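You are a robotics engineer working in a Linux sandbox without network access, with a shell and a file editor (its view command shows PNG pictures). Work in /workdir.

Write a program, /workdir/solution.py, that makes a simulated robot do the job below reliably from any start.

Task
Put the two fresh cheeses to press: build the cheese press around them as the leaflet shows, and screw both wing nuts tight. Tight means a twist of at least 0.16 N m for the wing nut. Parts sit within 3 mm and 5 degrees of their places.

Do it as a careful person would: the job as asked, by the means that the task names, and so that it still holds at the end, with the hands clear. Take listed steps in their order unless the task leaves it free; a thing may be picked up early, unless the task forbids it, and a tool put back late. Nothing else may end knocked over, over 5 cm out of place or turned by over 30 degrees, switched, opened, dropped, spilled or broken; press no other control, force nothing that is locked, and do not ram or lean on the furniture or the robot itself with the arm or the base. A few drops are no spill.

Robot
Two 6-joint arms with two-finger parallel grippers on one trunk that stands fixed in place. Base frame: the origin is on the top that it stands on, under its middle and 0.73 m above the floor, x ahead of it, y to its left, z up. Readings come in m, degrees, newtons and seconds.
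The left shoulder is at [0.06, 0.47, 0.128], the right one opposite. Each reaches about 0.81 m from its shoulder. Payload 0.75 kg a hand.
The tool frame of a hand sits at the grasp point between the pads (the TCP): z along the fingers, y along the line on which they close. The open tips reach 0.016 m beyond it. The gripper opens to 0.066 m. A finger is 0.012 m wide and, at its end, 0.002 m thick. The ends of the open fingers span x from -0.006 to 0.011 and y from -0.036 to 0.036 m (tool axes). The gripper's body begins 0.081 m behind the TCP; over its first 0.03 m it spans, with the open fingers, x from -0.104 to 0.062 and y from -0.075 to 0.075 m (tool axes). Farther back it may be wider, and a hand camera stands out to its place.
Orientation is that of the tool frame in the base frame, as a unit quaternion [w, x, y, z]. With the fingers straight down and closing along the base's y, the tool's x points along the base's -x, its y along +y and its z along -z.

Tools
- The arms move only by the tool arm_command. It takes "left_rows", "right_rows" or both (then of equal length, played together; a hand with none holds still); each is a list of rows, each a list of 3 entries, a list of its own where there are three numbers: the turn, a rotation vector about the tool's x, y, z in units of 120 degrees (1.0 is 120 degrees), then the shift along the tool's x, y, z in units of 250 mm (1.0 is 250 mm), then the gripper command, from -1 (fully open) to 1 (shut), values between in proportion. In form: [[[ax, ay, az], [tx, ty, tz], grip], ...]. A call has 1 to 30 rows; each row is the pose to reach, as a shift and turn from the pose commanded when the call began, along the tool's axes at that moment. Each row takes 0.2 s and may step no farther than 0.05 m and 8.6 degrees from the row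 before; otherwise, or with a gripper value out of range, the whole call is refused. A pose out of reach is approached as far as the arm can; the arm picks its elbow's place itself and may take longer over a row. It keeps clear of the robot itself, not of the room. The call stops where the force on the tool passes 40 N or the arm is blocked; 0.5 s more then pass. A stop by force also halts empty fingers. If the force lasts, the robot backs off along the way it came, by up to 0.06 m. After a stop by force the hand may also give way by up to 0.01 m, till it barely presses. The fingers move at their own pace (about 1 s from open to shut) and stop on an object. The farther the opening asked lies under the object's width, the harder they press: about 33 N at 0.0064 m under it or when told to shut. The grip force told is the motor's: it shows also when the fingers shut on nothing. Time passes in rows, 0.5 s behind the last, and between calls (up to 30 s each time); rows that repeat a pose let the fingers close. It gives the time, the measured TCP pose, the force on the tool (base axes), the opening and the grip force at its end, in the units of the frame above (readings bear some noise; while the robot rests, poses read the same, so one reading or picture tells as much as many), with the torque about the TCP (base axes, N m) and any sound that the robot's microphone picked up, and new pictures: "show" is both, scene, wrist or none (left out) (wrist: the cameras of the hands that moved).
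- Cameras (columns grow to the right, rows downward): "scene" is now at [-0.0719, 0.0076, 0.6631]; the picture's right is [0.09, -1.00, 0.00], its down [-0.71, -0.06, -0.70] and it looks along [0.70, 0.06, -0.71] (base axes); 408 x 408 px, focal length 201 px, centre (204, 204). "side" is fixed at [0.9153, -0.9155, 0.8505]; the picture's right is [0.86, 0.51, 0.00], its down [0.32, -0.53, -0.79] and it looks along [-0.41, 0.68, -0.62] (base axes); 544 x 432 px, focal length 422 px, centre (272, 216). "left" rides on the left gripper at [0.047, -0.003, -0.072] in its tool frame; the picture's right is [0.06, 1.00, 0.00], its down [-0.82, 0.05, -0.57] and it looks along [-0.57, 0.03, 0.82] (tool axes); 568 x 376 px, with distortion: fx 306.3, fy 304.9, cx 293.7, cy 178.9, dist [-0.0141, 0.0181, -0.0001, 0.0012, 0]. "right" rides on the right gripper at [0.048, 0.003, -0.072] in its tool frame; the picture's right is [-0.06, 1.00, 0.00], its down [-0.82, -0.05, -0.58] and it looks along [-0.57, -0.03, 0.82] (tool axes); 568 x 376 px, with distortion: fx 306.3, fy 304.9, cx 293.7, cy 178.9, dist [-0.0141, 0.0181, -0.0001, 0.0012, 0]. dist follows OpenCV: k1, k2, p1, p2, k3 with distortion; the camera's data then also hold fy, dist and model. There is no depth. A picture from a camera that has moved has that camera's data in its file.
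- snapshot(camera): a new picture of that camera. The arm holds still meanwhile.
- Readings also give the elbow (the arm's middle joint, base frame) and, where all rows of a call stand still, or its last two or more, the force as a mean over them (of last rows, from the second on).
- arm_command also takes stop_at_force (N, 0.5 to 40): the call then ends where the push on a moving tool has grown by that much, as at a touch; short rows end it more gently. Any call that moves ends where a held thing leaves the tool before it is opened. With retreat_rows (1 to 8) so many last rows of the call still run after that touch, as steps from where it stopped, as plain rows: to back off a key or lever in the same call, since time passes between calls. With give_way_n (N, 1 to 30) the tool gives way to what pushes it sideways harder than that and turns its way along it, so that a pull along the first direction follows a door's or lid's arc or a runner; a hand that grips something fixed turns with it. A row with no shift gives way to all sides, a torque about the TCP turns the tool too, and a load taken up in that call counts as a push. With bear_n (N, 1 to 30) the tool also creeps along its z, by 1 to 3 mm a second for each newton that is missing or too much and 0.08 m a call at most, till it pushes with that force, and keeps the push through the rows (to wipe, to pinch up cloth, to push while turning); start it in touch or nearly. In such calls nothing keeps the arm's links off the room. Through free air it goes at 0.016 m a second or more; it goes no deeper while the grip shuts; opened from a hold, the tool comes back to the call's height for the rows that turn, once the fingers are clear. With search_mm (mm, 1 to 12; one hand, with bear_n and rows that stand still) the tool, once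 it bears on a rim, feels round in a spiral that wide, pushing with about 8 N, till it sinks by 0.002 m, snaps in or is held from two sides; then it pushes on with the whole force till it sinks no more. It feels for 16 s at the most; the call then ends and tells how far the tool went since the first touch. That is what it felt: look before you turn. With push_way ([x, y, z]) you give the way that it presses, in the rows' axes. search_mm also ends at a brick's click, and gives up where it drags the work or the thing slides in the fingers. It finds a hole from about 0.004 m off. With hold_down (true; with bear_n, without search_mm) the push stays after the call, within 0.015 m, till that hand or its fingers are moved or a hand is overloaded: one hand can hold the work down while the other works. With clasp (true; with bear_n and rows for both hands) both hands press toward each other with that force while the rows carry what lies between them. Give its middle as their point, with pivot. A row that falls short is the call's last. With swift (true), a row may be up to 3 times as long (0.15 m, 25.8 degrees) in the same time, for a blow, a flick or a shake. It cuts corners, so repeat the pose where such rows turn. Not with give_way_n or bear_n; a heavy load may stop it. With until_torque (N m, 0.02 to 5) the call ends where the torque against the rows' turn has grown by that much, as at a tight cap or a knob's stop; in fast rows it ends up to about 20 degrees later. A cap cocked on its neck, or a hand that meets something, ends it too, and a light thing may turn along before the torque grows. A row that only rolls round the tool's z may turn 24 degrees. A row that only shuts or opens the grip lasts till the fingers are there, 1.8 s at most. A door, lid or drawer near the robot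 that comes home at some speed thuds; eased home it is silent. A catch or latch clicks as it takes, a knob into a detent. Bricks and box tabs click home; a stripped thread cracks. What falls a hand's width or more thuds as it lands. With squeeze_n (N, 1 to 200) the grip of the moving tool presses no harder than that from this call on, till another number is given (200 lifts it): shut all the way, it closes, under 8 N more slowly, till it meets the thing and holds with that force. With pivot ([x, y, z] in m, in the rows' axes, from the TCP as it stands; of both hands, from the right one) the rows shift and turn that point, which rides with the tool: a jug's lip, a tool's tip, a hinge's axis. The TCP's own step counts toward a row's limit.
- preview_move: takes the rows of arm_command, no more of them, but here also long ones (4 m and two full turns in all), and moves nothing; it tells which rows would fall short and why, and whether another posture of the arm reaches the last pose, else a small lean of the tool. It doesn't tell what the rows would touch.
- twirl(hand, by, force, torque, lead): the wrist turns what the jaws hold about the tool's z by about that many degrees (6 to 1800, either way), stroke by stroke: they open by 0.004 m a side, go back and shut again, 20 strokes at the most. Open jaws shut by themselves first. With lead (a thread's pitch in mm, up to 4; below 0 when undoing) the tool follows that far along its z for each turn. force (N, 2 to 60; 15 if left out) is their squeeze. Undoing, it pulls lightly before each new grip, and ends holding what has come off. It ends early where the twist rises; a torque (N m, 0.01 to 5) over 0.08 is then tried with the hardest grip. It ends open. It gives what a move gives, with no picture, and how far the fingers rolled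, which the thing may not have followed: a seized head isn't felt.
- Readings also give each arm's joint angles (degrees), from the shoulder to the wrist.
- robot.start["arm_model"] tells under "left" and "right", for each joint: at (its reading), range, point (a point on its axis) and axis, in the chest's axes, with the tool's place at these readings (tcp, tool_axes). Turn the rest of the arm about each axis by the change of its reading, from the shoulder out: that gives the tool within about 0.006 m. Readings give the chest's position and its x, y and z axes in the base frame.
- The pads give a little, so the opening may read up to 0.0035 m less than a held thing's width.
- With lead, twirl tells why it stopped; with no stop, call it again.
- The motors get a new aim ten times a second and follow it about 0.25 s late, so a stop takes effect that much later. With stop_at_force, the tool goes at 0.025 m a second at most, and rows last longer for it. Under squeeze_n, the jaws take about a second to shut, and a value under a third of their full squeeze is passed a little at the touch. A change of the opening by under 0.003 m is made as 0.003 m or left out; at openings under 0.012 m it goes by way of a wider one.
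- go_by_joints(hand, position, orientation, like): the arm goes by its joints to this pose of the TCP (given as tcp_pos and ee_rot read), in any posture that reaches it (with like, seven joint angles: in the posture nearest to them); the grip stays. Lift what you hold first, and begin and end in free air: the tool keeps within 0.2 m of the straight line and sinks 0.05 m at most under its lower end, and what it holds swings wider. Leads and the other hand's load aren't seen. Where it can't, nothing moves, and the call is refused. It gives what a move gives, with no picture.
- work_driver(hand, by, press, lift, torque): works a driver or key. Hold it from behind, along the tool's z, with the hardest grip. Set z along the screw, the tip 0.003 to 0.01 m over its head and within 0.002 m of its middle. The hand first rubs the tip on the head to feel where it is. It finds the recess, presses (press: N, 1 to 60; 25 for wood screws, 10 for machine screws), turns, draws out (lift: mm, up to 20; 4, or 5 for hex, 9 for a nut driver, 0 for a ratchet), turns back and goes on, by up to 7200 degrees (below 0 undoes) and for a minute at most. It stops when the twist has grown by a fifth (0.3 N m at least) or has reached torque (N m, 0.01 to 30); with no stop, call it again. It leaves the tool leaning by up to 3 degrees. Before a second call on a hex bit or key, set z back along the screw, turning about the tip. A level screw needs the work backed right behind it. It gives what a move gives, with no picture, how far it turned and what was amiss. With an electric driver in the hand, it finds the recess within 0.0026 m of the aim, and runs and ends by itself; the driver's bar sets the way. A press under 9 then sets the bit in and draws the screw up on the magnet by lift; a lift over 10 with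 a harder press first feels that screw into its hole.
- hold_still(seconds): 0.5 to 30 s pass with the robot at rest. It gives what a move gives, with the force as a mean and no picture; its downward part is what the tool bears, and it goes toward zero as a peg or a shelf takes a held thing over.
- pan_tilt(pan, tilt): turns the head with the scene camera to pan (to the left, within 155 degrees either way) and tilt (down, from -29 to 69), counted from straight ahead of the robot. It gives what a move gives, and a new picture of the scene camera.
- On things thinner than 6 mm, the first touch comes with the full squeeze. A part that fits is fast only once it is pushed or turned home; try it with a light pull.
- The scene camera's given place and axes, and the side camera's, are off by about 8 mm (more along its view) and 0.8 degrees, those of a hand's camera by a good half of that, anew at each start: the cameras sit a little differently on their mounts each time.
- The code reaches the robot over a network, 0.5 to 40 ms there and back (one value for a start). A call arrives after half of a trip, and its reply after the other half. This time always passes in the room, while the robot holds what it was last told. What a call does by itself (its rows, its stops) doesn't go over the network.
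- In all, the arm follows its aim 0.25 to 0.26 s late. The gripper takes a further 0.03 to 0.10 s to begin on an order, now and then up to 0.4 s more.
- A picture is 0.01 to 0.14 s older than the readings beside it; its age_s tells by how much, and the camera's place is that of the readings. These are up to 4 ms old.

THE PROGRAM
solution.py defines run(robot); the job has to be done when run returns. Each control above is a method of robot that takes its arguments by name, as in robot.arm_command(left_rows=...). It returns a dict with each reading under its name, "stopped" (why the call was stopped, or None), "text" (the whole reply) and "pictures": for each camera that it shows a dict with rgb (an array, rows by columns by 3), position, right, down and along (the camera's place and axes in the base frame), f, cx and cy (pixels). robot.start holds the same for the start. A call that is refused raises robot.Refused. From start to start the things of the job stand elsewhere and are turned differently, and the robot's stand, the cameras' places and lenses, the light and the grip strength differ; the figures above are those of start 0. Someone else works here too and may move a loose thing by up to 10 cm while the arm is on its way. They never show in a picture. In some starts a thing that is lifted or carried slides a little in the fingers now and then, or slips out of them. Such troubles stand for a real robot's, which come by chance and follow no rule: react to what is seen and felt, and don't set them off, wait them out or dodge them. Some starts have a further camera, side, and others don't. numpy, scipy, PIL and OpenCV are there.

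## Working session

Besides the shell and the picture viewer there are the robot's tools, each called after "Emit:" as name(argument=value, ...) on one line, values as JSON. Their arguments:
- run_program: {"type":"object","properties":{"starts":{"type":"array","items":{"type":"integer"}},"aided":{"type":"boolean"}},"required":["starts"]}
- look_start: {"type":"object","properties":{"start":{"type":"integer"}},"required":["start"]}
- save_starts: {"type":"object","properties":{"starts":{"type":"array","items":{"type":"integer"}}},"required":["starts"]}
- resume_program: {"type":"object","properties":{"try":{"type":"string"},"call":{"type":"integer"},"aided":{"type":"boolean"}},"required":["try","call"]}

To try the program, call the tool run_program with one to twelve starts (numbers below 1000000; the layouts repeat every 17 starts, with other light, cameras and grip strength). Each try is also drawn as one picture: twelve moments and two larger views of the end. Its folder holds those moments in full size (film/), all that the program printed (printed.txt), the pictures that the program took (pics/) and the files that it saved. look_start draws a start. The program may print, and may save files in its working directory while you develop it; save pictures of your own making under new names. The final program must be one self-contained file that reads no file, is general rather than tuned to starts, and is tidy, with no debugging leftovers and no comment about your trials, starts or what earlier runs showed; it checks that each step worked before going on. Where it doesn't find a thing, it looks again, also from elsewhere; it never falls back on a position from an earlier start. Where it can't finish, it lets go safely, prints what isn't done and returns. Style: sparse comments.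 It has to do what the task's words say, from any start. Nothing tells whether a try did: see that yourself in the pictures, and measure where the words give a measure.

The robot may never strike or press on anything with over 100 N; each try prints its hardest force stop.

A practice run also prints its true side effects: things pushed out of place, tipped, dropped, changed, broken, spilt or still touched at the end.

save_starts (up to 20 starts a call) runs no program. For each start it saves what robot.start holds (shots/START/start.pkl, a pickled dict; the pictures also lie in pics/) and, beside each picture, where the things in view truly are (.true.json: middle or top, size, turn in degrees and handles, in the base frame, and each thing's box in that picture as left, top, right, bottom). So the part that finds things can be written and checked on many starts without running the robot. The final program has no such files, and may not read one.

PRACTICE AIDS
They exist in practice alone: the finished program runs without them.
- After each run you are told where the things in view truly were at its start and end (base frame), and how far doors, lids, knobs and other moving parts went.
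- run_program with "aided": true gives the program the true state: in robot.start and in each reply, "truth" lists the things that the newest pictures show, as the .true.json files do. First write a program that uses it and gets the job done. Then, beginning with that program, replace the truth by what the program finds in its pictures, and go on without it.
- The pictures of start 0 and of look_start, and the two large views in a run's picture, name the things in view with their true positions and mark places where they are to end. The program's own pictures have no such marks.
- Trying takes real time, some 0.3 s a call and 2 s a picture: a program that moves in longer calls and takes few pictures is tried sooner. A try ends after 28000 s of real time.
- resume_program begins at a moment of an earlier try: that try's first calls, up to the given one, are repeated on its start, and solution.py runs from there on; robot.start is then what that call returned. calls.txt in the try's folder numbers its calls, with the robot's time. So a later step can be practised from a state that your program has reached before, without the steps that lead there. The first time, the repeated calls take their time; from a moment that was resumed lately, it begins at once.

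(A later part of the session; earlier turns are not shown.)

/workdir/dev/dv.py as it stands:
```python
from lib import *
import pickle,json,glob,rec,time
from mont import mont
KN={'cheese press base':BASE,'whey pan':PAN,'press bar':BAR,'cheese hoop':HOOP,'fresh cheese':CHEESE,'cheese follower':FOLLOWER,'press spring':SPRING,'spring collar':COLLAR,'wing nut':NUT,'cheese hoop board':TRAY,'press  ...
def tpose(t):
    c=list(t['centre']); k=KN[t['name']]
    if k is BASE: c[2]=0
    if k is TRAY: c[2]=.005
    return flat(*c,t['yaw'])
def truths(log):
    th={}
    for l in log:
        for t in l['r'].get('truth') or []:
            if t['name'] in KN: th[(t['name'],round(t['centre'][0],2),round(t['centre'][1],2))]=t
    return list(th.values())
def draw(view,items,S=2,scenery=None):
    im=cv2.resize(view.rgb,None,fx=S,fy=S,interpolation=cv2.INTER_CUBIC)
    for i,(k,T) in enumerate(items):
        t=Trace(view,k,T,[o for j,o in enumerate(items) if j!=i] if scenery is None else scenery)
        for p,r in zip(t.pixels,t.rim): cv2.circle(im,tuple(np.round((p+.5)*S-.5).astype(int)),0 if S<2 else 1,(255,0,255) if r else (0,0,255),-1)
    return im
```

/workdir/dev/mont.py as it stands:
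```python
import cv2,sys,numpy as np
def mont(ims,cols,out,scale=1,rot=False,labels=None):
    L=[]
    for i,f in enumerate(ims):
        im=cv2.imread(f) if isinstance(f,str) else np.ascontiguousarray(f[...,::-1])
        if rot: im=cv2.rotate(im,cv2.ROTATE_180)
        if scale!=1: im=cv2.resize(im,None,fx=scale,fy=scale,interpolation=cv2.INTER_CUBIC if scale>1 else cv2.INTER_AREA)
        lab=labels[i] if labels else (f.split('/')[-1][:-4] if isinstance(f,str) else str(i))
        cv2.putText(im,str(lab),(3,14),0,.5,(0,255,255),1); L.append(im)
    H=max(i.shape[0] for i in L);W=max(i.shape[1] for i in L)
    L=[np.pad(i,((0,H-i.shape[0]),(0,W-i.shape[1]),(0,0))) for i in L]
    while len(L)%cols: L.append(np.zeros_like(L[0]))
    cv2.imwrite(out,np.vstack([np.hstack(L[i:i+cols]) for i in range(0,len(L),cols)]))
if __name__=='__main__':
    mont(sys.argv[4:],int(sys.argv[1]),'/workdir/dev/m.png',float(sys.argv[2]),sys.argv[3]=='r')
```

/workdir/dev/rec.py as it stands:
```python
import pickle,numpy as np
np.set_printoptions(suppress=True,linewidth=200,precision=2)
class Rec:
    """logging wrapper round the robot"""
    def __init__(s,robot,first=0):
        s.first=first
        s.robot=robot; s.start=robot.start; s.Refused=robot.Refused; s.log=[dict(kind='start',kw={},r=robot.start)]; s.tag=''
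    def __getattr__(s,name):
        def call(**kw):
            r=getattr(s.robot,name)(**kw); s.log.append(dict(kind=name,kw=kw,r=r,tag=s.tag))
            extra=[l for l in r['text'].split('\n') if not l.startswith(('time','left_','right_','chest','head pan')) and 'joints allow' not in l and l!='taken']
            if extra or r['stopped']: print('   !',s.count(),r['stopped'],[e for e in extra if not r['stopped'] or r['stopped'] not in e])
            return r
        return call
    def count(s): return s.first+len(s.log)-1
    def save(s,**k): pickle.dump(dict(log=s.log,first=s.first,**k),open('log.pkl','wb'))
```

```bash
cd /workdir/dev; cat src/i_*.py
```

```text
# ---------------------------------------------------------------- choosing grips

class Grip:
    """How a part is held: the middle of the contact, its width, how far the tips reach past it and how
    much wider the jaws open (all mm), and the squeeze (N). The jaws close along the part's y as turned
    by `facing`. The tool may lean about that line, and twist off it."""

    def __init__(self, point, width, depth, play, squeeze, facing=(0, 0, 0), leans=range(-130, 131, 10),
                 twists=(0,), cost=0):
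        self.point, self.width, self.axes = np.array(point) * MM, width * MM, turn(facing)
        self.contact = PAD - Z * depth * MM
        self.opening, self.squeeze = min((width + play) * MM, FULL_OPENING), squeeze
        self.holds = [(self, self.tool(lean, twist), cost + abs(twist) / 15) for lean in leans for twist in twists]

    def tool(self, lean, twist):
        deeper = Z * self.width / 2 * abs(np.sin(np.radians(twist)))
        return pose(self.point, self.axes @ turn(Y * (180 - lean)) @ turn(X * twist)) @ pose(deeper - self.contact)

    def fits(self, width):
        return 0.5 * self.width < width < self.width + 6 * MM


UPPER_HALF, ALL_ROUND, TWISTS = range(-60, 61, 10), range(-180, 180, 15), (0, -12, 12, -24, 24)
GUESS = 0.6
WING_ACROSS = rotvec(turn(Y * 31) @ turn(Z * 90))
GRIPS = {
    PAN: [Grip((x, y, 3), 3, 4, 18, 200, leans=UPPER_HALF, cost=abs(x) / 25)
          for x in (0, -25, 25) for y in (-43.5, 43.5)],
    HOOP: [Grip((0, 0, 12), 60, 5, 6, 12), Grip((0, 28.6, 18), 2.8, 4, 18, 12, leans=UPPER_HALF, cost=3)],
    CHEESE: [Grip((0, 0, 6), 50.8, 3, 15, 4), Grip((0, 0, 6), 50.8, 3, 7, 4, cost=1)],
    FOLLOWER: [Grip((0, 0, 9), 18, 5, 14, 20), Grip((0, 0, -13.5), 52, 3, 14, 20, leans=ALL_ROUND, cost=3)],
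    BAR: [Grip((x, 0, 1), 30, 4, play, 40, leans=UPPER_HALF, twists=TWISTS, cost=abs(x) / 25 + (play < 20) / 2)
          for x in (0, -20, 20, -45, 45) for play in (20, 10)],
    SPRING: [Grip((0, 0, 3), 19.4, 4, 16, 12), Grip((0, 0, 6), 19.4, 2.5, 7, 12, twists=TWISTS, cost=1)],
    COLLAR: [Grip((0, 0, 1.5), 24, 2, 16, 25), Grip((0, 0, 1.5), 24, 2, 7, 25, twists=TWISTS, cost=1)],
    NUT: [Grip((0, 0, 5), 40, 4, 14, 25, Z * 90, twists=TWISTS),
          Grip((0, 0, 5), 40, 3, 7, 25, Z * 90, twists=TWISTS, cost=0.7),
          Grip((13, 0, 1.5), 11.5, 3, 10, 25, WING_ACROSS, twists=TWISTS + (-36, 36), cost=1.5),
          *[Grip((0, 0, -5.2), 10.5, -2.5, 9, 25, X * facing, range(-20, 21, 10), TWISTS, 1) for facing in (-90, 90)]],
}


def holds_on(kind):
    return [hold for grip in GRIPS[kind] for hold in grip.holds]


def backed(tool, distance):
    return tool @ pose(-Z * distance)


def awkwardness(arm, tools, rise, fine):
    """What it costs to hold the tool in these poses and to raise it from there; for fine work its
    camera should look down."""
    lean, pitch = [np.degrees(np.arccos(np.clip(-tools[..., 2, :3] @ axis, -1, 1)))
                   for axis in (Z, arm.mount[:3, 2])]
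    cost = (np.maximum(strain(arm.postures(tools)), strain(arm.postures(pose(Z * rise) @ tools)))
            + (lean / 50) ** 2 + fine * (np.maximum(pitch - 45, 0) / 15) ** 2)
    return np.where((lean < 95) & np.isfinite(cost), cost, np.inf)


class Choices:
    """What it costs some arms to have some holds on a part in some places, each of them a list of poses.

    Checking the clearance takes long, so that share of a cost is guessed until it is needed.
    """

    def __init__(self, robot, thing, arms, holds, places, rise=0.015, fine=False):
        self.robot, self.thing, self.places, self.rise = robot, thing, places, rise
        self.keys = [(arm, grip, G) for arm in arms for grip, G, _ in holds]
        relative = np.array([G for _, G, _ in holds])[:, None]
        hands = np.array([np.vstack([apply(T, JAW.corners) for T in jaw_poses(np.eye(4), grip.opening)]).T
                          for grip, _, _ in holds])
        self.costs = np.empty((len(places), len(self.keys), len(places[0])), np.float32)
        for costs, poses in zip(self.costs, places):
            tools = np.array(poses) @ relative
            above = (tools[..., 2, :3] @ hands).min(-1) + tools[..., 2, 3] - apply(poses[0], thing.kind.corners)[:, 2].min()
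            extra = np.where(above > 0, [[cost + GUESS] for _, _, cost in holds], np.inf)
            costs[:] = np.vstack([awkwardness(arm, tools, rise, fine) + extra for arm in arms])
        self.least, self.checked = self.costs.min(2), np.zeros(self.costs.shape, bool)

    def pose(self, place, key):
        return self.places[place][self.costs[place, key].argmin()]

    def check(self, place, key):
        """Completes the least cost for a place and a key; tells whether that was still to do."""
        place %= len(self.places)
        entry = place, key, self.costs[place, key].argmin()
        if self.checked[entry]:
            return False
        arm, grip, G = self.keys[key]
        tool, room, lies = self.pose(place, key) @ G, np.zeros(1), self.thing.local
        if self.thing.parent is None:
            self.thing.local = self.pose(place, key)
        with suppress(Trouble):
            way = [arm.reach(T) for T in (tool, shifted(tool, Z * self.rise), backed(tool, 0.02),
                                          backed(tool, 0.045), backed(tool, 0.07))]
            room = self.robot.room(arm, way, grip.opening, self.thing).clip(max=0.02) / MM
        self.thing.local = lies
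        self.costs[entry] += (2 / (room + 1) - 2 / 21).sum() - GUESS if room.min() > 0.3 else np.inf
        if len(self.places) > 1 and room.min() < 5:
            self.costs[place] += 0.1
        self.checked[entry], self.least[place] = True, self.costs[place].min(1)
        return True


def cheapest(*legs, limit=np.inf):
    """The cost, place and first key of the best plan. The choices of a leg must share their key."""
    for _ in range(4000):
        sums = [sum(choices.least for choices in leg) for leg in legs]
        total = sum(costs.min(1) for costs in sums)
        place = total.argmin()
        keys = [costs[place % len(costs)].argmin() for costs in sums]
        if total[place] >= limit:
            break
        if not any(choices.check(place, key) for leg, key in zip(legs, keys) for choices in leg):
            return float(total[place]), place, keys[0]
    return np.inf, None, None




# ---------------------------------------------------------------- handling

BUMPED = doubt(0.7, 0.05, 0.05, 0.4)


def sliding(tool, twist=0):
    """How a held part may shift between the pads."""
    R = block_diag(tool[:3, :3], tool[:3, :3])
    return R @ np.diag(np.square([3, 0.4, 4, 1.5 + twist, 8 + twist / 2, 2 + twist / 2])) @ R.T


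class Handler(Finder):
    """Picks parts up and puts them down."""

    @property
    def base(self):
        return self.all_of(BASE)[0]

    def choices(self, thing, places, *options):
        """The choices for taking hold of a part anew."""
        return Choices(self, thing, self.arms, holds_on(thing.kind), places, *options)

    def as_held(self, thing, places, *options):
        """The choices for a part that stays in the hand as it is."""
        arm = thing.parent
        return Choices(self, thing, [arm], [(arm.grip, inv(thing.local), 0)], places, *options)

    def rests(self, thing):
        """The places where a part could lie in the open, on the table or on a tray."""
        kind, found = thing.kind, []
        spots = list(product(np.arange(0.24, 0.63, 0.048), np.arange(-0.48, 0.49, 0.048), [0]))
        spots = self.ground(np.array(spots), thing)
        stances = [np.eye(4), pose(R=turn(turn_onto(thing.lay[2, :3], Z)))]
        for stance in stances[:1 + (10 < angle(thing.lay[:3, 2], Z) < 180 - 10 * kind.flips)]:
            corners = apply(stance, kind.corners)
            half = np.abs(corners).max(0)[:2] + 0.012
            patch = np.array(list(product(*[np.linspace(-h, h, int(h / 0.005) + 2) for h in half], [0.006])))
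            for yaw in range(0, kind.spin or 1, 30) if stance is stances[0] else range(0, 360, 45):
                points = spots[:, None] + patch @ turn(Z * yaw).T
                level = np.abs(self.gaps(np.pad(points, ((0, 0), (0, 0), (0, 1))), [thing]) - 0.006) < 1.5 * MM
                free = (level & (np.abs(points) < [0.66, 0.53, 0.02]).all(2)).all(1)
                found += [likenesses(kind, flat(*spot - Z * corners[:, 2].min(), yaw) @ stance) for spot in spots[free]]
        if not found:
            raise Trouble(f"there is no room to put the {kind.name} down")
        return found[::len(found) // 700 + 1]

    def plan(self, thing, seat):
        """The arm, grip and tool pose to pick a part up with, and whether it can go straight to its seat."""
        thing.lay = thing.pose()
        here = self.choices(thing, [likenesses(thing.kind, thing.lay)])
        there = self.choices(thing, [seat.goals()], seat.rise, True)
        cost, _, key = cheapest((here, there))
        straight = True
        note("   direct", cost, key is not None and here.keys[key][0].side)
        if cost > 7:
            rests = self.choices(thing, self.rests(thing))
            for legs in ([(here, rests), (rests, there)], [(here, rests)])[:1 + (key is None)]:
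                staged = cheapest(*legs, limit=cost - 2)
                if staged[2] is not None:
                    key, straight = staged[2], False
                    note("   staged", staged[0], here.keys[key][0].side, len(legs), rests.pose(*staged[1:])[:3, 3] / MM)
                    break
        if key is None:
            raise Trouble(f"no hand can get at the {thing.kind.name}")
        thing.local = here.pose(0, key)
        return *here.keys[key], straight

    def approach(self, arm, thing, grip, G):
        """Brings the open jaws around a part; G is the tool's pose in the part's frame."""
        arm.grip, planned = grip, thing.pose()
        self.set_jaws([arm], grip.opening)
        reply = self.travel(arm, arm.reach(backed(planned @ G, 0.07)), show="wrist")
        for back in (0.03, 0):
            merit = self.track([self.view(arm, reply)], thing, doubt(5, 1, 2, 6))
            note("   approach %.2f" % merit, step_to(planned, thing.pose()))
            if merit < LEAST:
                raise Lost(thing)
            if norm((thing.pose() - planned)[:3, 3]) > 6 * MM:
                raise Trouble(f"the {thing.kind.name} has moved")
            reply = self.slide(arm, backed(thing.pose() @ G, back), show="wrist" if back else "none")
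        if (inv(arm.pose()) @ thing.pose() @ G)[2, 3] > 6 * MM:
            raise Lost(thing)
        self.settle(arm, thing.pose() @ G, 1.2, 1)

    def pick(self, arm, thing, grip, G):
        self.approach(arm, thing, grip, G)
        self.set_jaws([arm], 0, grip.squeeze)
        note("   width %.1f" % (arm.width / MM))
        if not grip.fits(arm.width):
            raise Lost(thing)
        local = inv(arm.pose()) @ thing.pose()
        contact, squared = apply(local, grip.point), turn_onto(local[:3, :3] @ grip.axes[:, 1], Y)
        local = shifted(turned(local, squared * (1 if norm(squared) < 6 else 0.6), contact), -Y * contact[1])
        self.put(thing, arm, arm.pose() @ local, np.diag(np.square([1.5, 0.5, 1.5, 3, 3, 3])))
        self.slide(arm, shifted(arm.pose(), Z * 0.015), CREEP, free=False)
        self.check_hold(arm, thing, self.slide(arm, shifted(arm.pose(), Z * 0.03), show="wrist"), norm(squared) / 2)
        note("   picked", step_to(local, thing.local))

    def check_hold(self, arm, thing, reply, twist=0):
        if not arm.grip.fits(arm.width):
            raise Lost(thing)
        view = self.view(arm, reply)
        self.belief.loosen(thing, doubt(0.5, 0.5, 1, 1))
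        merit = self.track([view], thing, sliding(arm.pose(), twist))
        note("   hold %.2f" % merit)
        return view

    def check_base(self, views):
        """Makes sure that the base still stands where it is believed to."""
        fits = [self.belief.observe(view, self.base, self.scenery(self.base), LEAST) for view in views]
        merits = [fit.merit * fit.taken for fit in fits if fit.share > 0.15]
        note("      base", np.array([[fit.merit, fit.share] for fit in fits]).ravel() * 100)
        if max(merits, default=1) < 0.55 and self.track(views, self.base, doubt(6, 0.2, 0.1, 3)) < LEAST:
            raise Lost(self.base)

    def release(self, arm, thing):
        """Lets go and backs off; gives the views on the way."""
        self.set_jaws([arm], arm.grip.opening)
        self.put(thing, None, thing.pose(), doubt(2, 2, 2, 2))
        return [self.view(arm, self.slide(arm, backed(arm.pose(), back), show="wrist")) for back in (0.03, 0.04)]

    def insert(self, arm, thing, seat):
        """Lowers a held part into its seat while the other arm watches, hopping until it enters."""
        goals, watcher = self.as_held(thing, [seat.goals()], seat.rise, True), self.other(arm)
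        if cheapest([goals])[2] is None:
            raise Trouble(f"the {thing.kind.name} cannot be put in as it is held")
        variant = inv(seat.pose()) @ shifted(goals.pose(0, 0), -Z * seat.drop)

        def tool(height):
            return shifted(seat.pose() @ variant, Z * height) @ inv(thing.local)

        def look(views):
            views = views + [self.view(a) for a in eyes if a not in [view.arm for view in views]]
            self.check_base(views)
            merit = self.track(views, thing, sliding(arm.pose()))
            note("      look %.2f" % merit, len(eyes), step_to(seat.pose() @ variant, thing.pose()) - np.r_[0, 0, seat.entry / MM, 0, 0, 0])

        own = self.check_hold(arm, thing, self.travel(arm, arm.reach(tool(seat.entry + 0.02)), show="wrist"))
        self.check_base([own])
        self.slide(arm, tool(seat.entry + 7 * MM))
        coming = [arm.reach(T) for T in (tool(seat.drop), backed(tool(seat.drop), 0.07))]
        views = self.behold(watcher, thing.points(), but=thing, unlike=[own], coming=coming)
        eyes = [arm] + [view.arm for view in views]
        look(views)
        inside = max(seat.entry - 3 * MM, min(seat.entry / 2, 1.6 * MM))
        for attempt in range(12):
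            self.settle(arm, tool(seat.entry + 3.5 * MM), seat.play / 2, 2)
            note("   hover", step_to(seat.pose() @ variant, thing.pose()) - np.r_[0, 0, seat.entry / MM, 0, 0, 0], arm.q.round())
            for push in (0, 2 * MM):
                self.slide(arm, tool(inside - 2 * MM - push), 2, free=False)
                if seat.misfit(thing.pose())[1] < inside - 0.5 * MM:
                    break
            note("   probe", push, step_to(seat.pose() @ variant, thing.pose()) - np.r_[0, 0, seat.entry / MM, 0, 0, 0])
            self.belief.loosen(thing, doubt(1, 1, 2, 1))
            self.belief.loosen(self.base, BUMPED)
            look([])
            aside, height = seat.misfit(thing.pose())
            note("   aside %.1f above %.1f" % (aside / MM, (height - inside) / MM))
            if height < inside and aside < (seat.play + 1.2) * MM:
                break
            self.slide(arm, tool(seat.entry + 6 * MM))
        else:
            raise Trouble(f"the {thing.kind.name} does not go in")
        if inside - seat.drop > 3 * MM:
            self.slide(arm, tool(seat.drop), CREEP, free=False)
            note("   down ", step_to(seat.pose() @ variant, thing.pose()))
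        views = self.release(arm, thing)
        self.confirm(thing, seat, variant, views + [self.view(a) for a in eyes[1:]])

    def confirm(self, thing, seat, variant, views):
        """Takes a part as seated unless the views show it better somewhere else."""
        self.put(thing, None, seat.pose() @ variant, doubt(2, 2, 2, 2))
        self.belief.loosen(self.base, BUMPED)
        self.check_base(views)
        for view in views:
            self.study(view, skip=thing)
        T, scenery = seat.pose() @ variant, self.scenery(thing)
        snug = doubt(seat.play * 0.7, 0.15, 0.15, 5 if thing.kind is NUT else 0.4)
        home = Fit(views, thing.kind, T, snug, scenery)
        astray = Fit(views, thing.kind, shifted(T, Z * seat.entry / 2), doubt(2, seat.entry / MM / 2 + 1, 4, 2), scenery)
        best = astray if astray.merit > home.merit + 0.05 else home
        aside, height = seat.misfit(best.pose)
        note("   confirm %.2f %.2f aside %.1f height %.1f" % (home.merit, astray.merit, aside / MM, height / MM), step_to(T, home.pose), step_to(T, astray.pose))
        if best.merit < LEAST * 0.8:
            raise Lost(thing)
        shade = 4 * (thing.kind is CHEESE)  # its rim is hard to see in the hoop
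        if aside > (seat.play + 1.2 + shade) * MM or height > (1.8 + shade) * MM:
            self.put(thing, None, best.pose, doubt(1, 1, 1, 1))
            raise Trouble(f"the {thing.kind.name} is not in its seat")
        self.put(thing, seat.parent.thing, T, snug)
        for view in views:
            self.belief.observe(view, thing, scenery, LEAST)
        seat.thing = thing

    def staging(self, thing, seat):
        """Where to put a held part down so that it can best be taken on to its seat."""
        places = self.rests(thing)
        now, later = self.as_held(thing, places), self.choices(thing, places)
        now.least += np.array([[angle(poses[0][:3, 2], Z) % 180 / 90] for poses in places])
        for legs in ([(now,), (later, self.choices(thing, [seat.goals()], seat.rise, True))], [(now,)]):
            place = cheapest(*legs)[1]
            if place is not None:
                return now.pose(place, 0)
        raise Trouble(f"the {thing.kind.name} cannot be put down as it is held")

    def set_down(self, arm, thing, seat):
        T = self.staging(thing, seat)
        self.check_hold(arm, thing, self.travel(arm, arm.reach(shifted(T, Z * 0.03) @ inv(thing.local)), show="wrist"))
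        self.slide(arm, shifted(T, Z * 4 * MM) @ inv(thing.local))
        self.slide(arm, T @ inv(thing.local), 2, free=False)
        views = self.release(arm, thing)
        self.lay(thing, pose(thing.pose()[:3, 3] * [1, 1, 0] + T[:3, 3] * Z, T[:3, :3]))
        merit = self.track(views, thing, doubt(4, 1, 5, 8))
        note("   set down %.2f" % merit, T[:3, 3] / MM, step_to(T, thing.pose()))
        if merit < LEAST:
            raise Lost(thing)

    def install(self, thing, seat):
        """Takes a part to its seat or, if one grip cannot do that, a stage nearer to it."""
        arm, grip, G, straight = self.plan(thing, seat)
        self.park(self.other(arm))
        self.pick(arm, thing, grip, G)
        if straight:
            self.insert(arm, thing, seat)
        else:
            self.set_down(arm, thing, seat)

    def withdraw(self, arm):
        """Takes a hand up into free air."""
        T = arm.pose()
        if T[2, 3] < 0.22:
            if not self.held(arm):
                self.set_jaws([arm], max(arm.width, arm.grip.opening if arm.grip else 0))
                self.slide(arm, backed(T, 0.03), free=False)
            self.slide(arm, shifted(arm.pose(), Z * min(0.22 - T[2, 3], 0.1)), free=False)
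        self.jump(arm, np.maximum(arm.q - [0, 2, 0, 0, 0, 0], JOINT_LOW))
```

```bash
cd /workdir/dev; cat src/j_*.py src/k_*.py src/l_*.py; cat aid.py; cat build.sh
```

```text
# ---------------------------------------------------------------- the press

class Seat:
    """Where a part belongs in the part of its parent seat (x to the left, z up), how high above that it
    enters its guide, how high above it is let go, and its play (all mm)."""

    def __init__(self, kind, parent=None, x=0, z=0, entry=0, drop=0, play=0):
        self.kind, self.parent, self.local = kind, parent, flat(x * MM, 0, z * MM)
        self.thing, self.loose = None, kind is NUT
        self.entry, self.drop, self.rise, self.play = entry * MM, drop * MM, (entry - drop + 5) * MM, play

    def frame(self):
        T = self.thing.pose()
        return flat(*T[:3, 3], 90 + wrap(heading(T[:3, 0]) - 90, 180) * bool(self.kind.spin))

    def pose(self):
        return self.parent.frame() @ self.local

    def misfit(self, T):
        """How far a part at T is beside this seat, and how far the highest bit of its foot is above it."""
        goal = self.pose()
        aside = norm((T - goal)[:2, 3])
        if self.kind.radius > 0.05:
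            aside += abs(np.radians(wrap(heading(T[:3, 0]) - heading(goal[:3, 0]), 180))) * self.kind.half[0] / 2
        foot = self.kind.half[:2] if self.kind is not NUT else np.full(2, 4 * MM)
        return aside, (T - goal)[2, 3] + norm(T[2, :2] * foot)

    def goals(self):
        T = shifted(self.pose(), Z * self.drop)
        return spun(T, 15) if self.kind is NUT else likenesses(self.kind, T)


def leaflet():
    """The seats in the order in which they are to be filled."""
    base = Seat(BASE)
    pan = Seat(PAN, base, 0, 27, 4, 0, 1)
    hoops = [Seat(HOOP, pan, x, 19, 4, 0, 1.6) for x in (-DISC_X, DISC_X)]
    return [base, pan, *hoops,
            *[Seat(CHEESE, hoop, 0, -5, 44, 31, 1.4) for hoop in hoops],
            *[Seat(FOLLOWER, hoop, 0, 28, 14, 0, 1.2) for hoop in hoops],
            Seat(BAR, base, 0, 101, 68.5, 0, 0.7),
            *[Seat(kind, base, x, z, entry, 0, play) for kind, z, entry, play in (
                (SPRING, 125, 50.5, 1.6), (COLLAR, 145, 20.5, 0.8), (NUT, 169, 2.5, 0.8)) for x in (ROD_X, -ROD_X)]]


ROD_GRIPS = [Grip((x, 0, 132), 7.8, 14, 32, 25) for x in (-ROD_X, ROD_X)]


def stretch(T):
    """How far the arms must reach for the rods of a base at T."""
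    rods = apply(T, np.outer([-ROD_X, ROD_X], X) * MM)
    return max(min(norm((rod - shoulder)[:2]) for rod in rods) for shoulder in SHOULDERS.values())


class Builder(Handler):
    def __init__(self, controls):
        super().__init__(controls)
        self.seats = leaflet()

    def base_places(self, base):
        """Places for the base from which each arm can work on one rod from above, the best first."""
        around = np.vstack([t.points() for t in self.things if t is not base])
        around, options = around[around[:, 2] < 0.04], []
        for x, y, yaw in product(np.arange(0.33, 0.48, 0.01), np.arange(-0.1, 0.11, 0.01), range(60, 121, 5)):
            T = flat(x, y, 0, yaw)
            far = stretch(T)
            gap = (np.abs(apply(inv(T), around)[:, :2]) - BASE.half[:2]).max(1).min()
            if far < 0.546 and gap > 0.008:
                cost = (0.02 / gap) ** 2 + (y / 0.06) ** 2 + ((yaw - 90) / 25) ** 2 + 0.02 / (0.555 - far)
                options.append((cost, min(likenesses(BASE, T), key=lambda S: angle(S[:3, 0], base.pose()[:3, 0]))))
        options = [(cost + self.hindrance(base, T) / 4, T) for cost, T in sorted(options, key=first)[:16]]
        return [T for _, T in sorted(options, key=first)]

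    def hindrance(self, base, T):
        """What it would cost to put the pan and the bar in with the base at T."""
        lies, base.local, cost = base.local, T, 0
        for seat, thing in product(self.seats, self.all_of(PAN) + self.all_of(BAR)):
            if seat.kind is thing.kind:
                there = Choices(self, thing, [self.nearest_arm(thing.pose()[:3, 3])], holds_on(thing.kind),
                                [likenesses(thing.kind, T @ seat.local)], seat.rise, True)
                cost += min(cheapest([there], limit=10)[0], 10)
        base.local = lies
        return cost

    def carriage(self, base, goal):
        """Poses that take the base up and over to a place, clear of all else."""
        T, load = base.pose(), [t for t in self.things if base in t.chain()]
        for lift, aside in product((0.03, 0.05, 0.075), (None, 0, 0.03)):
            stops = [T] + ([] if aside is None else [pose(T[:3, 3] + X * aside, goal[:3, :3])]) + [goal]
            stops = [shifted(S, Z * lift) for S in stops]
            way = [S for A, B in zip(stops, stops[1:]) for S in between(A, B)]
            if self.gaps(np.array([moved_balls(S, BASE.balls) for S in way]), load).min() > 0.008:
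                return between(T, stops[0]) + way
        raise Trouble("the base cannot be carried to its place")

    def rod_hold(self, arm, base, way):
        """The best grip on the rod that ends nearer to this arm. The rod turns between the pads."""
        grip = min(ROD_GRIPS, key=lambda g: norm(apply(way[-1], g.point) - arm.shoulder))
        tools = np.array([[pointing(apply(T, grip.point), azimuth, lean) @ pose(-grip.contact)
                           for azimuth, lean in product(range(0, 360, 15), range(0, 80, 10))] for T in way])
        costs = awkwardness(arm, tools, 0, False).max(0)
        ends = [Choices(self, base, [arm], [(grip, inv(way[i]) @ tool, cost) for tool, cost in zip(tools[i], costs)],
                        [[way[i]]], 0) for i in (0, -1)]
        cost, _, key = cheapest(ends)
        if key is None:
            raise Trouble("a rod of the base is out of reach")
        note("   rod", arm.side, cost)
        return ends[0].keys[key][1:]

    def plan_carry(self, base):
        for goal in self.base_places(base):
            with suppress(Trouble):
                way = [base.pose()] + self.carriage(base, goal) + [goal]
                return goal, way, {arm: self.rod_hold(arm, base, way) for arm in self.arms}
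        raise Trouble("there is no place for the base within reach")

    def carry(self, base):
        """Lifts the base by its rods, with both hands, to where they can work on it."""
        goal, way, plans = self.plan_carry(base)
        note("   goal", goal[:3, 3] / MM, heading(goal[:3, 0]))
        for arm, (grip, G) in plans.items():
            self.approach(arm, base, grip, G)
        self.set_jaws(self.arms, 0, ROD_GRIPS[0].squeeze)
        note("   widths", [arm.width for arm in self.arms])
        if not all(arm.grip.fits(arm.width) for arm in self.arms):
            raise Lost(base)
        for poses, pace in ((way[1:-1] + [shifted(goal, Z * 0.012)], SLOW), ([shifted(goal, -Z * 0.002)], CREEP)):
            self.follow({arm: [arm.reach(pose(apply(T, grip.point), (base.pose() @ G)[:3, :3]) @ pose(-grip.contact))
                               for T in poses] for arm, (grip, G) in plans.items()}, pace, free=False)
        self.set_jaws(self.arms, ROD_GRIPS[0].opening)
        self.put(base, None, goal, doubt(4, 0.2, 0.1, 2))
        self.check_base([self.view(arm, self.slide(arm, backed(arm.pose(), 0.07), show="wrist")) for arm in self.arms])
        note("   base", step_to(goal, base.pose()))
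        if stretch(base.pose()) > 0.551 or norm((base.pose() - goal)[:3, 3]) > 0.012:
            raise Trouble("the base has not reached its place")


# ---------------------------------------------------------------- the wing nuts

PITCH = 1.25 * MM
NEAR_COLLAR = 0.1633  # the height of a nut that may seat within the next half turn
TWIST, FIRM, RISE = 0.25, 0.18, 0.0105  # N m: aimed at, surely tight, and gained per degree once seated
STROKE_END = 90
WRENCH = Grip((0, 0, 4), 40, 8, 14, 200, Z * 90)
# The wrist rolls about the tool's z, so that is set near the nut's axis instead of the pads' middle.
WRENCH_TOOL = WRENCH.tool(0, 0) @ pose(X * 2 * MM)


class Screwer(Builder):
    """Turns the nuts by their wing tips, half a turn at a time."""

    def roll(self, arm, by, show="none"):
        count = int(abs(by) / 23) + 1
        shares = np.minimum(np.arange(1, count + 3) / count, 1)
        return self.send({arm: [arm.aim + np.eye(6)[5] * by * share for share in shares]}, show)

    def twist(self, arm, by):
        """Rolls the wrist on; gives the torque that it then bears."""
        return self.roll(arm, by)[arm.side + "_moment"][2]

    def square_up(self, arm, nut):
        """Takes the nut's half turn that leaves the wrist room for a stroke; gives the tool's pose."""
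        level = flat(*nut.pose()[:3, 3], heading(nut.pose()[:3, 0]))
        rolls = [(arm.postures(T @ WRENCH_TOOL)[5], T) for T in spun(level, 180)]
        T = min(rolls, key=lambda r: abs(np.nan_to_num(r[0], nan=999) + 60))[1]
        nut.local = inv(nut.parent.pose()) @ T
        if arm.solve(T @ WRENCH_TOOL) is None:
            raise Trouble("a wing nut is out of reach")
        return T @ WRENCH_TOOL

    def stroke(self, arm, seat, friction):
        """Turns a nut on, fast while it runs free and else in measured steps; gives its twist."""
        nut = seat.thing
        self.set_jaws([arm], 0)
        if abs(arm.width - WRENCH.width) > 2.5 * MM:
            raise Lost(nut)
        start, twists, step = arm.q[5], [0], 180 if nut.pose()[2, 3] > NEAR_COLLAR else 3
        while twists[-1] < TWIST and sum(t > FIRM for t in twists) < 4:
            left = STROKE_END + 30 * (twists[-1] > 0.08) - arm.aim[5]
            if left < 1:
                break
            twist = self.twist(arm, min(step, left)) - friction
            if twist > 0.13:
                twist = np.mean([twist] + [self.twist(arm, 0.2) - friction for _ in range(3)])
            twists.append(twist)
            step = np.clip(0.6 * (TWIST - twist) / RISE, 3, 13)
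        by = arm.q[5] - start
        note("   stroke %.0f" % by, (np.array(twists[1:]) * 100).round()[-7:])
        nut.local = shifted(nut.local @ flat(0, 0, yaw=-by), -Z * PITCH * by / 360)
        seat.local[2, 3] = nut.local[2, 3]
        self.belief.loosen(nut, doubt(0.3, 0.4, 0.3, 3))
        self.belief.loosen(self.base, BUMPED)
        self.set_jaws([arm], WRENCH.opening)
        return twists[-1]

    def tighten(self, seat):
        nut = seat.thing
        arm = self.nearest_arm(nut.pose()[:3, 3])
        self.park(self.other(arm))
        self.square_up(arm, nut)
        self.approach(arm, nut, WRENCH, WRENCH_TOOL)
        self.roll(arm, -9)
        friction = np.mean([self.twist(arm, 1.5) for _ in range(6)])
        for _ in range(18):
            twist = self.stroke(arm, seat, friction)
            back = 0 if twist > FIRM else arm.solve(self.square_up(arm, nut))[5] - arm.aim[5]
            view = self.view(arm, self.roll(arm, back, "wrist"))
            merit = self.track([view], nut, doubt(0.5, 1, 0.5, 8))
            note("   z %.1f merit %.2f" % (nut.pose()[2, 3] / MM, merit), friction, step_to(arm.pose(), nut.pose() @ WRENCH_TOOL))
            if merit < LEAST:
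                raise Lost(nut)
            if twist > FIRM:
                break
            self.settle(arm, self.square_up(arm, nut), 1.4, 2)
        self.slide(arm, backed(arm.pose(), 0.07))
        if twist <= FIRM or nut.pose()[2, 3] > NEAR_COLLAR:
            raise Trouble("a wing nut does not run down its rod")
        seat.loose = False


# ---------------------------------------------------------------- the job

class Job(Screwer):
    """Works through the leaflet, and clears up after each step that fails."""

    def pending(self):
        return [seat for seat in self.seats if seat.thing is None or seat.loose]

    def advance(self, seat):
        free = [thing for thing in self.all_of(seat.kind) if thing.parent is None]
        if not self.all_of(PEGS):
            self.explore()
        elif seat.thing:
            self.tighten(seat)
        elif not free:
            self.search(seat.kind, np.array([0.5, 0, 0]))
        elif seat.kind is BASE:
            self.carry(self.base)
            seat.thing = self.base
        else:
            self.install(min(free, key=lambda t: norm((t.pose() - seat.pose())[:3, 3])), seat)

    def free_hands(self):
        for arm in self.arms:
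            for thing in self.held(arm):
                if arm.width < min(arm.grip.width / 2, 5 * MM):
                    self.put(thing, None, thing.pose(), doubt(9, 9, 9, 9))
                    thing.lost = True
            self.withdraw(arm)
        for arm in self.arms:
            for thing in self.held(arm):
                self.park(self.other(arm))
                thing.lost = False
                self.set_down(arm, thing, self.pending()[0])

    def in_seat(self, thing, seat):
        """Looks whether a part that was lost sight of sits in its seat after all."""
        if thing.kind is not seat.kind or thing is self.base or norm((thing.pose() - seat.pose())[:2, 3]) > 0.03:
            return False
        points, views = apply(seat.pose(), thing.kind.balls[:, :3]), []
        for arm in self.arms:
            views += self.behold(arm, points, but=thing, unlike=views)
        self.check_base(views)
        fit = max([Fit(views, thing.kind, T, doubt(1.5, 1.5, 1, 8 if seat.loose else 1), self.scenery(thing))
                   for T in spun(seat.pose(), 15)[:12 if seat.loose else 1]], key=lambda fit: fit.merit)
        note("   in seat?", fit.merit, fit.contrast)
        seat.thing = None
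        if fit.merit < 0.5 or fit.contrast < 0.2:
            return False
        thing.lost = False
        self.confirm(thing, seat, flat(0, 0, yaw=heading((inv(seat.pose()) @ fit.pose)[:3, 0]) * seat.loose), views)
        return True

    def recover(self, trouble):
        """Frees both hands, and finds again what was lost."""
        note("   RECOVER", trouble)
        if isinstance(trouble, Lost):
            trouble.thing.lost = True
        self.free_hands()
        for thing in self.things:
            if thing.lost and not self.in_seat(thing, self.pending()[0]):
                self.search(thing.kind, thing.pose()[:3, 3], thing)
                thing.lost = False
                if thing is self.base and not any(seat.thing for seat in self.seats if seat.kind is BAR):
                    self.seats[0].thing = None

    def build(self):
        trouble, tries = None, dict.fromkeys(self.seats, 0)
        while self.pending():
            tries[self.pending()[0]] += 1
            if max(tries.values()) > 12:
                raise Stuck(trouble)
            try:
                if trouble:
                    self.recover(trouble)
                self.advance(self.pending()[0])
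                trouble = None
            except Trouble as mishap:
                trouble = mishap

    def clear_away(self):
        with suppress(Trouble, Stuck):
            self.free_hands()
        for arm in self.arms:
            with suppress(Trouble):
                self.park(arm)

    def work(self):
        for arm in self.arms:
            self.jump(arm, arm.q - [0, 8, 0, 0, 0, 0])
        try:
            self.build()
        except Stuck as reason:
            print(f"Stopped: {reason}. Not done:", ", ".join(
                f"{'tighten' if seat.thing else 'place'} a {seat.kind.name}" for seat in self.pending()))
        self.clear_away()
        if not self.pending():
            print("The press is built and both wing nuts are tight.")


def run(robot):
    Job(robot).work()
from dv import *
from rec import Rec
import os,lib,io,traceback
KK={k.name:k for k in KN.values()}
SHARED={'K'+k.name:k for k in vars(lib).values() if isinstance(k,Kind)}
LIMIT=[3]
class Pk(pickle.Pickler):
    def persistent_id(s,x):
        if isinstance(x,Kind): return 'K'+x.name
        if isinstance(x,Rec): return 'rec'
def dump(o,name):
    with open(name,'wb') as f: Pk(f).dump(o)
def undump(name,R=None):
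    class U(pickle.Unpickler):
        def find_class(s,m,n): return Trouble if n=='Lost' else super().find_class(m,n)
        def persistent_load(s,k): return R if k=='rec' else SHARED[k]
    return U(open(name,'rb')).load()
class Dev(Job):
    troubles=0
    def recover(s,t):
        s.troubles+=1
        if s.troubles>LIMIT[0]: raise Stuck(f'dev limit: {t}')
        print(traceback.format_exception(t)[-2].strip().split('\n')[0][-30:],'call',s.controls.count())
        dump((s,t),f'trouble_{s.controls.count()}.pkl')
        super().recover(t)
    def advance(s,seat):
        n=s.controls.count(); i=s.seats.index(seat); dump(s,f'state_{i}_{n}.pkl'); t=time.time(); c=time.process_time()
        print(f'== {i} {seat.kind.name} call {n}',flush=True)
        if i>=UNTIL[0]: raise Stuck('dev stop')
        super().advance(seat)
        print(f'   took {time.time()-t:.0f}s cpu {time.process_time()-c:.0f}s')
UNTIL=[99]
def full(robot):
    R=Rec(robot); o=Dev(R); guarded(R,o,o.work)
def begin(robot,cls=Dev):
    """start from the cached calibration of this start (102..118)"""
    n=int(os.getcwd().split('start')[-1]); R=Rec(robot); o=cls(R)
    D=pickle.load(open(f'/workdir/dev/cal/{n}.pkl','rb'))
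    for a,e in zip(o.arms,D['errors']): a.errors=e; o.belief.reset(a,np.diag((ARM_DOUBT/8)**2))
    for k,T in D['things']:
        t=o.add(KK[k],T,doubt(.7,.3,.1,.3))
        if KK[k] not in (TRAY,BASE): o.lay(t,T)
    tr=min(of(o,TRAY),key=lambda t:t.pose()[1,3]); o.add(PEGS,tr.pose(),doubt(1,.1,.1,.5))
    o.add(LEAFLET,pose(*D['leaflet']),doubt(2,.1,.1,1))
    for a in o.arms: o.jump(a,a.q-[0,8,0,0,0,0])
    for a in o.arms: o.park(a)
    return R,o
def resume(robot,pattern):
    f=sorted(glob.glob('/workdir/runs/'+pattern))[0]; R=Rec(robot,int(f[:-4].split('_')[-1])); o=undump(f,R)
    for a,b in zip(o.seats,leaflet()): a.__dict__.update({k:v for k,v in b.__dict__.items() if k not in('parent','thing') and not (k in('loose','local') and hasattr(a,'loose'))})
    return R,o
def of(o,k): return [t for t in o.things if t.kind is k]
def guarded(R,o,job):
    try: job()
    except Exception as t: print('TROUBLE',t); print(traceback.format_exc()[-700:])
    finally: dump(o,f'state_end_{R.count()}.pkl'); R.save()
cd /workdir/dev; cat src/*.py > lib.py; cat >> lib.py <<'F'


def note(*a):
    print(*[round(float(x), 2) if isinstance(x, float) else x.round(1) if isinstance(x, np.ndarray) else x for x in a], flush=True)
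F
```

```bash
cd /workdir/dev; cat lg.py show.py rec.py dv.py | head -150; ls /workdir/runs | tail -5; ls /workdir/runs/039_start111 | head -60; du -sh /workdir/runs; df -h /workdir | tail -1; free -m
```

```text
import sys,re,glob
def brief(f):
    out=[];cur=''
    for l in open(f):
        l=l.strip(); w=l.split()
        if not w: continue
        if w[0]=='==': out.append(cur); cur=f'{w[1]}{w[-3][:4]}@{w[-1]}'
        elif w[0]=='direct': cur+=f' d{w[1]}{w[2][0]}'
        elif w[0]=='staged': cur+=f' S{w[1]}{w[2][0]}'
        elif w[0]=='approach': cur+=f' a{w[1][2:]}' if float(w[1])<.58 else ''
        elif w[0]=='hold': cur+=f' h{w[1][2:]}' if float(w[1])<.5 else ''
        elif w[0]=='look': cur+=f' l{w[1][2:]}/{w[2]}' if float(w[1])<.5 or w[2]=='1' else ''
        elif w[0]=='aside': cur+=' .' if float(w[3])<0 else f' miss{w[1]}/{w[3]}'
        elif w[0]=='confirm': cur+=f' c{w[1][2:]}/{w[2][2:]},{w[4]},{w[6]}'
        elif w[0]=='shifted': cur+=f' ~{w[1][:4]}'
        elif w[0]=='set': cur+=f' sd{w[2][2:]}'
        elif w[0]=='stroke': last=w[-1]; cur+='|'
        elif w[0]=='z': z=w[1]
        elif w[0]=='took': cur+=(f' z{z} t{last}' if '|' in cur else '')+' '+w[1]
        elif w[0]=='candidate': cur+=f' ?{w[1][:4]}{w[-1]}' if 'RECOVER' in cur or not cur.startswith('0') else ''
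        elif w[0] in('RECOVER','!','Stopped:','TROUBLE','The','in'): cur+=' ['+l[:90]+']'
        elif w[0]=='base' and len(w)>4 and cur.startswith('0') and '[' in l and l.count('.')==6: cur+=' '+l
    return '; '.join(out[1:]+[cur])
for r in sys.argv[1:]:
    for f in sorted(glob.glob(f'/workdir/runs/{r}*/printed.txt')): print(f.split('/')[-2],brief(f),'\n')
"""show.py run start trouble_call call,call.. : the views of some calls under the belief at a trouble"""
from aid import *
import sys
def getlog(d):
    L=pickle.load(open(d+'/log.pkl','rb')); return {i+L.get('first',0):l for i,l in enumerate(L['log'])}
def at(d,name):
    x=undump(glob.glob(f'{d}/{name}')[0]); return x[0] if isinstance(x,tuple) else x
def views_of(o,log,calls):
    V=[]
    for i in calls:
        l=log[i]
        for a in o.arms: a.read(l['r'])
        for a in o.arms:
            if a.side in l['r']['pictures']: V.append(View(l['r']['pictures'][a.side],a,o.other(a))); V[-1].call=i; V[-1].truth=l['r'].get('truth'); V[-1].qs=[a.q for a in o.arms]
    return V
def pic(o,v,S=1):
    for a,q in zip(o.arms,v.qs): a.q=q
    it=[(t.kind,t.pose()) for t in o.things if t.kind not in (LEAFLET,UNSEEN)]
    im=draw(v,it,2); return cv2.resize(im,None,fx=S/2,fy=S/2,interpolation=cv2.INTER_AREA)
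if __name__=='__main__':
    ims=[];lab=[]
    for spec in sys.argv[1:]:
        run,name,calls=spec.split(':'); d=glob.glob('/workdir/runs/'+run)[0]; o=at(d,name+'*'); log=getlog(d); a,b=map(int,calls.split('-'))
        for v in views_of(o,log,range(a,b+1)): ims.append(pic(o,v)); lab.append(f'{run[-3:]} {v.call} {v.arm.side[0]} {v.q.round().astype(int)}')
    mont(ims,3 if len(ims)>4 else 2,'m.png',labels=lab)
import pickle,numpy as np
np.set_printoptions(suppress=True,linewidth=200,precision=2)
class Rec:
    """logging wrapper round the robot"""
    def __init__(s,robot,first=0):
        s.first=first
        s.robot=robot; s.start=robot.start; s.Refused=robot.Refused; s.log=[dict(kind='start',kw={},r=robot.start)]; s.tag=''
    def __getattr__(s,name):
        def call(**kw):
            r=getattr(s.robot,name)(**kw); s.log.append(dict(kind=name,kw=kw,r=r,tag=s.tag))
            extra=[l for l in r['text'].split('\n') if not l.startswith(('time','left_','right_','chest','head pan')) and 'joints allow' not in l and l!='taken']
            if extra or r['stopped']: print('   !',s.count(),r['stopped'],[e for e in extra if not r['stopped'] or r['stopped'] not in e])
            return r
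        return call
    def count(s): return s.first+len(s.log)-1
    def save(s,**k): pickle.dump(dict(log=s.log,first=s.first,**k),open('log.pkl','wb'))
from lib import *
import pickle,json,glob,rec,time
from mont import mont
KN={'cheese press base':BASE,'whey pan':PAN,'press bar':BAR,'cheese hoop':HOOP,'fresh cheese':CHEESE,'cheese follower':FOLLOWER,'press spring':SPRING,'spring collar':COLLAR,'wing nut':NUT,'cheese hoop board':TRAY,'press bar board':TRAY}
def tpose(t):
    c=list(t['centre']); k=KN[t['name']]
    if k is BASE: c[2]=0
    if k is TRAY: c[2]=.005
    return flat(*c,t['yaw'])
def truths(log):
    th={}
    for l in log:
        for t in l['r'].get('truth') or []:
            if t['name'] in KN: th[(t['name'],round(t['centre'][0],2),round(t['centre'][1],2))]=t
    return list(th.values())
def draw(view,items,S=2,scenery=None):
    im=cv2.resize(view.rgb,None,fx=S,fy=S,interpolation=cv2.INTER_CUBIC)
    for i,(k,T) in enumerate(items):
        t=Trace(view,k,T,[o for j,o in enumerate(items) if j!=i] if scenery is None else scenery)
        for p,r in zip(t.pixels,t.rim): cv2.circle(im,tuple(np.round((p+.5)*S-.5).astype(int)),0 if S<2 else 1,(255,0,255) if r else (0,0,255),-1)
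    return im
037_start106
038_start102
038_start111
039_start102
039_start111
calls.txt
film
film.png
log.pkl
pics
printed.txt
solution.py
state_0_2.pkl
state_0_20.pkl
state_1_34.pkl
state_1_44.pkl
state_1_57.pkl
state_2_79.pkl
state_3_103.pkl
state_4_124.pkl
state_5_148.pkl
state_5_167.pkl
state_6_191.pkl
state_7_215.pkl
state_8_241.pkl
state_9_266.pkl
state_9_277.pkl
state_9_284.pkl
state_end_294.pkl
trouble_157.pkl
trouble_270.pkl
trouble_279.pkl
trouble_37.pkl
1.9G	/workdir/runs
/dev/vda        252G  3.3G   78G   5% /
               total        used        free      shared  buff/cache   available
Mem:            3984         341        3349          13         519        3642
Swap:              0           0           0
```

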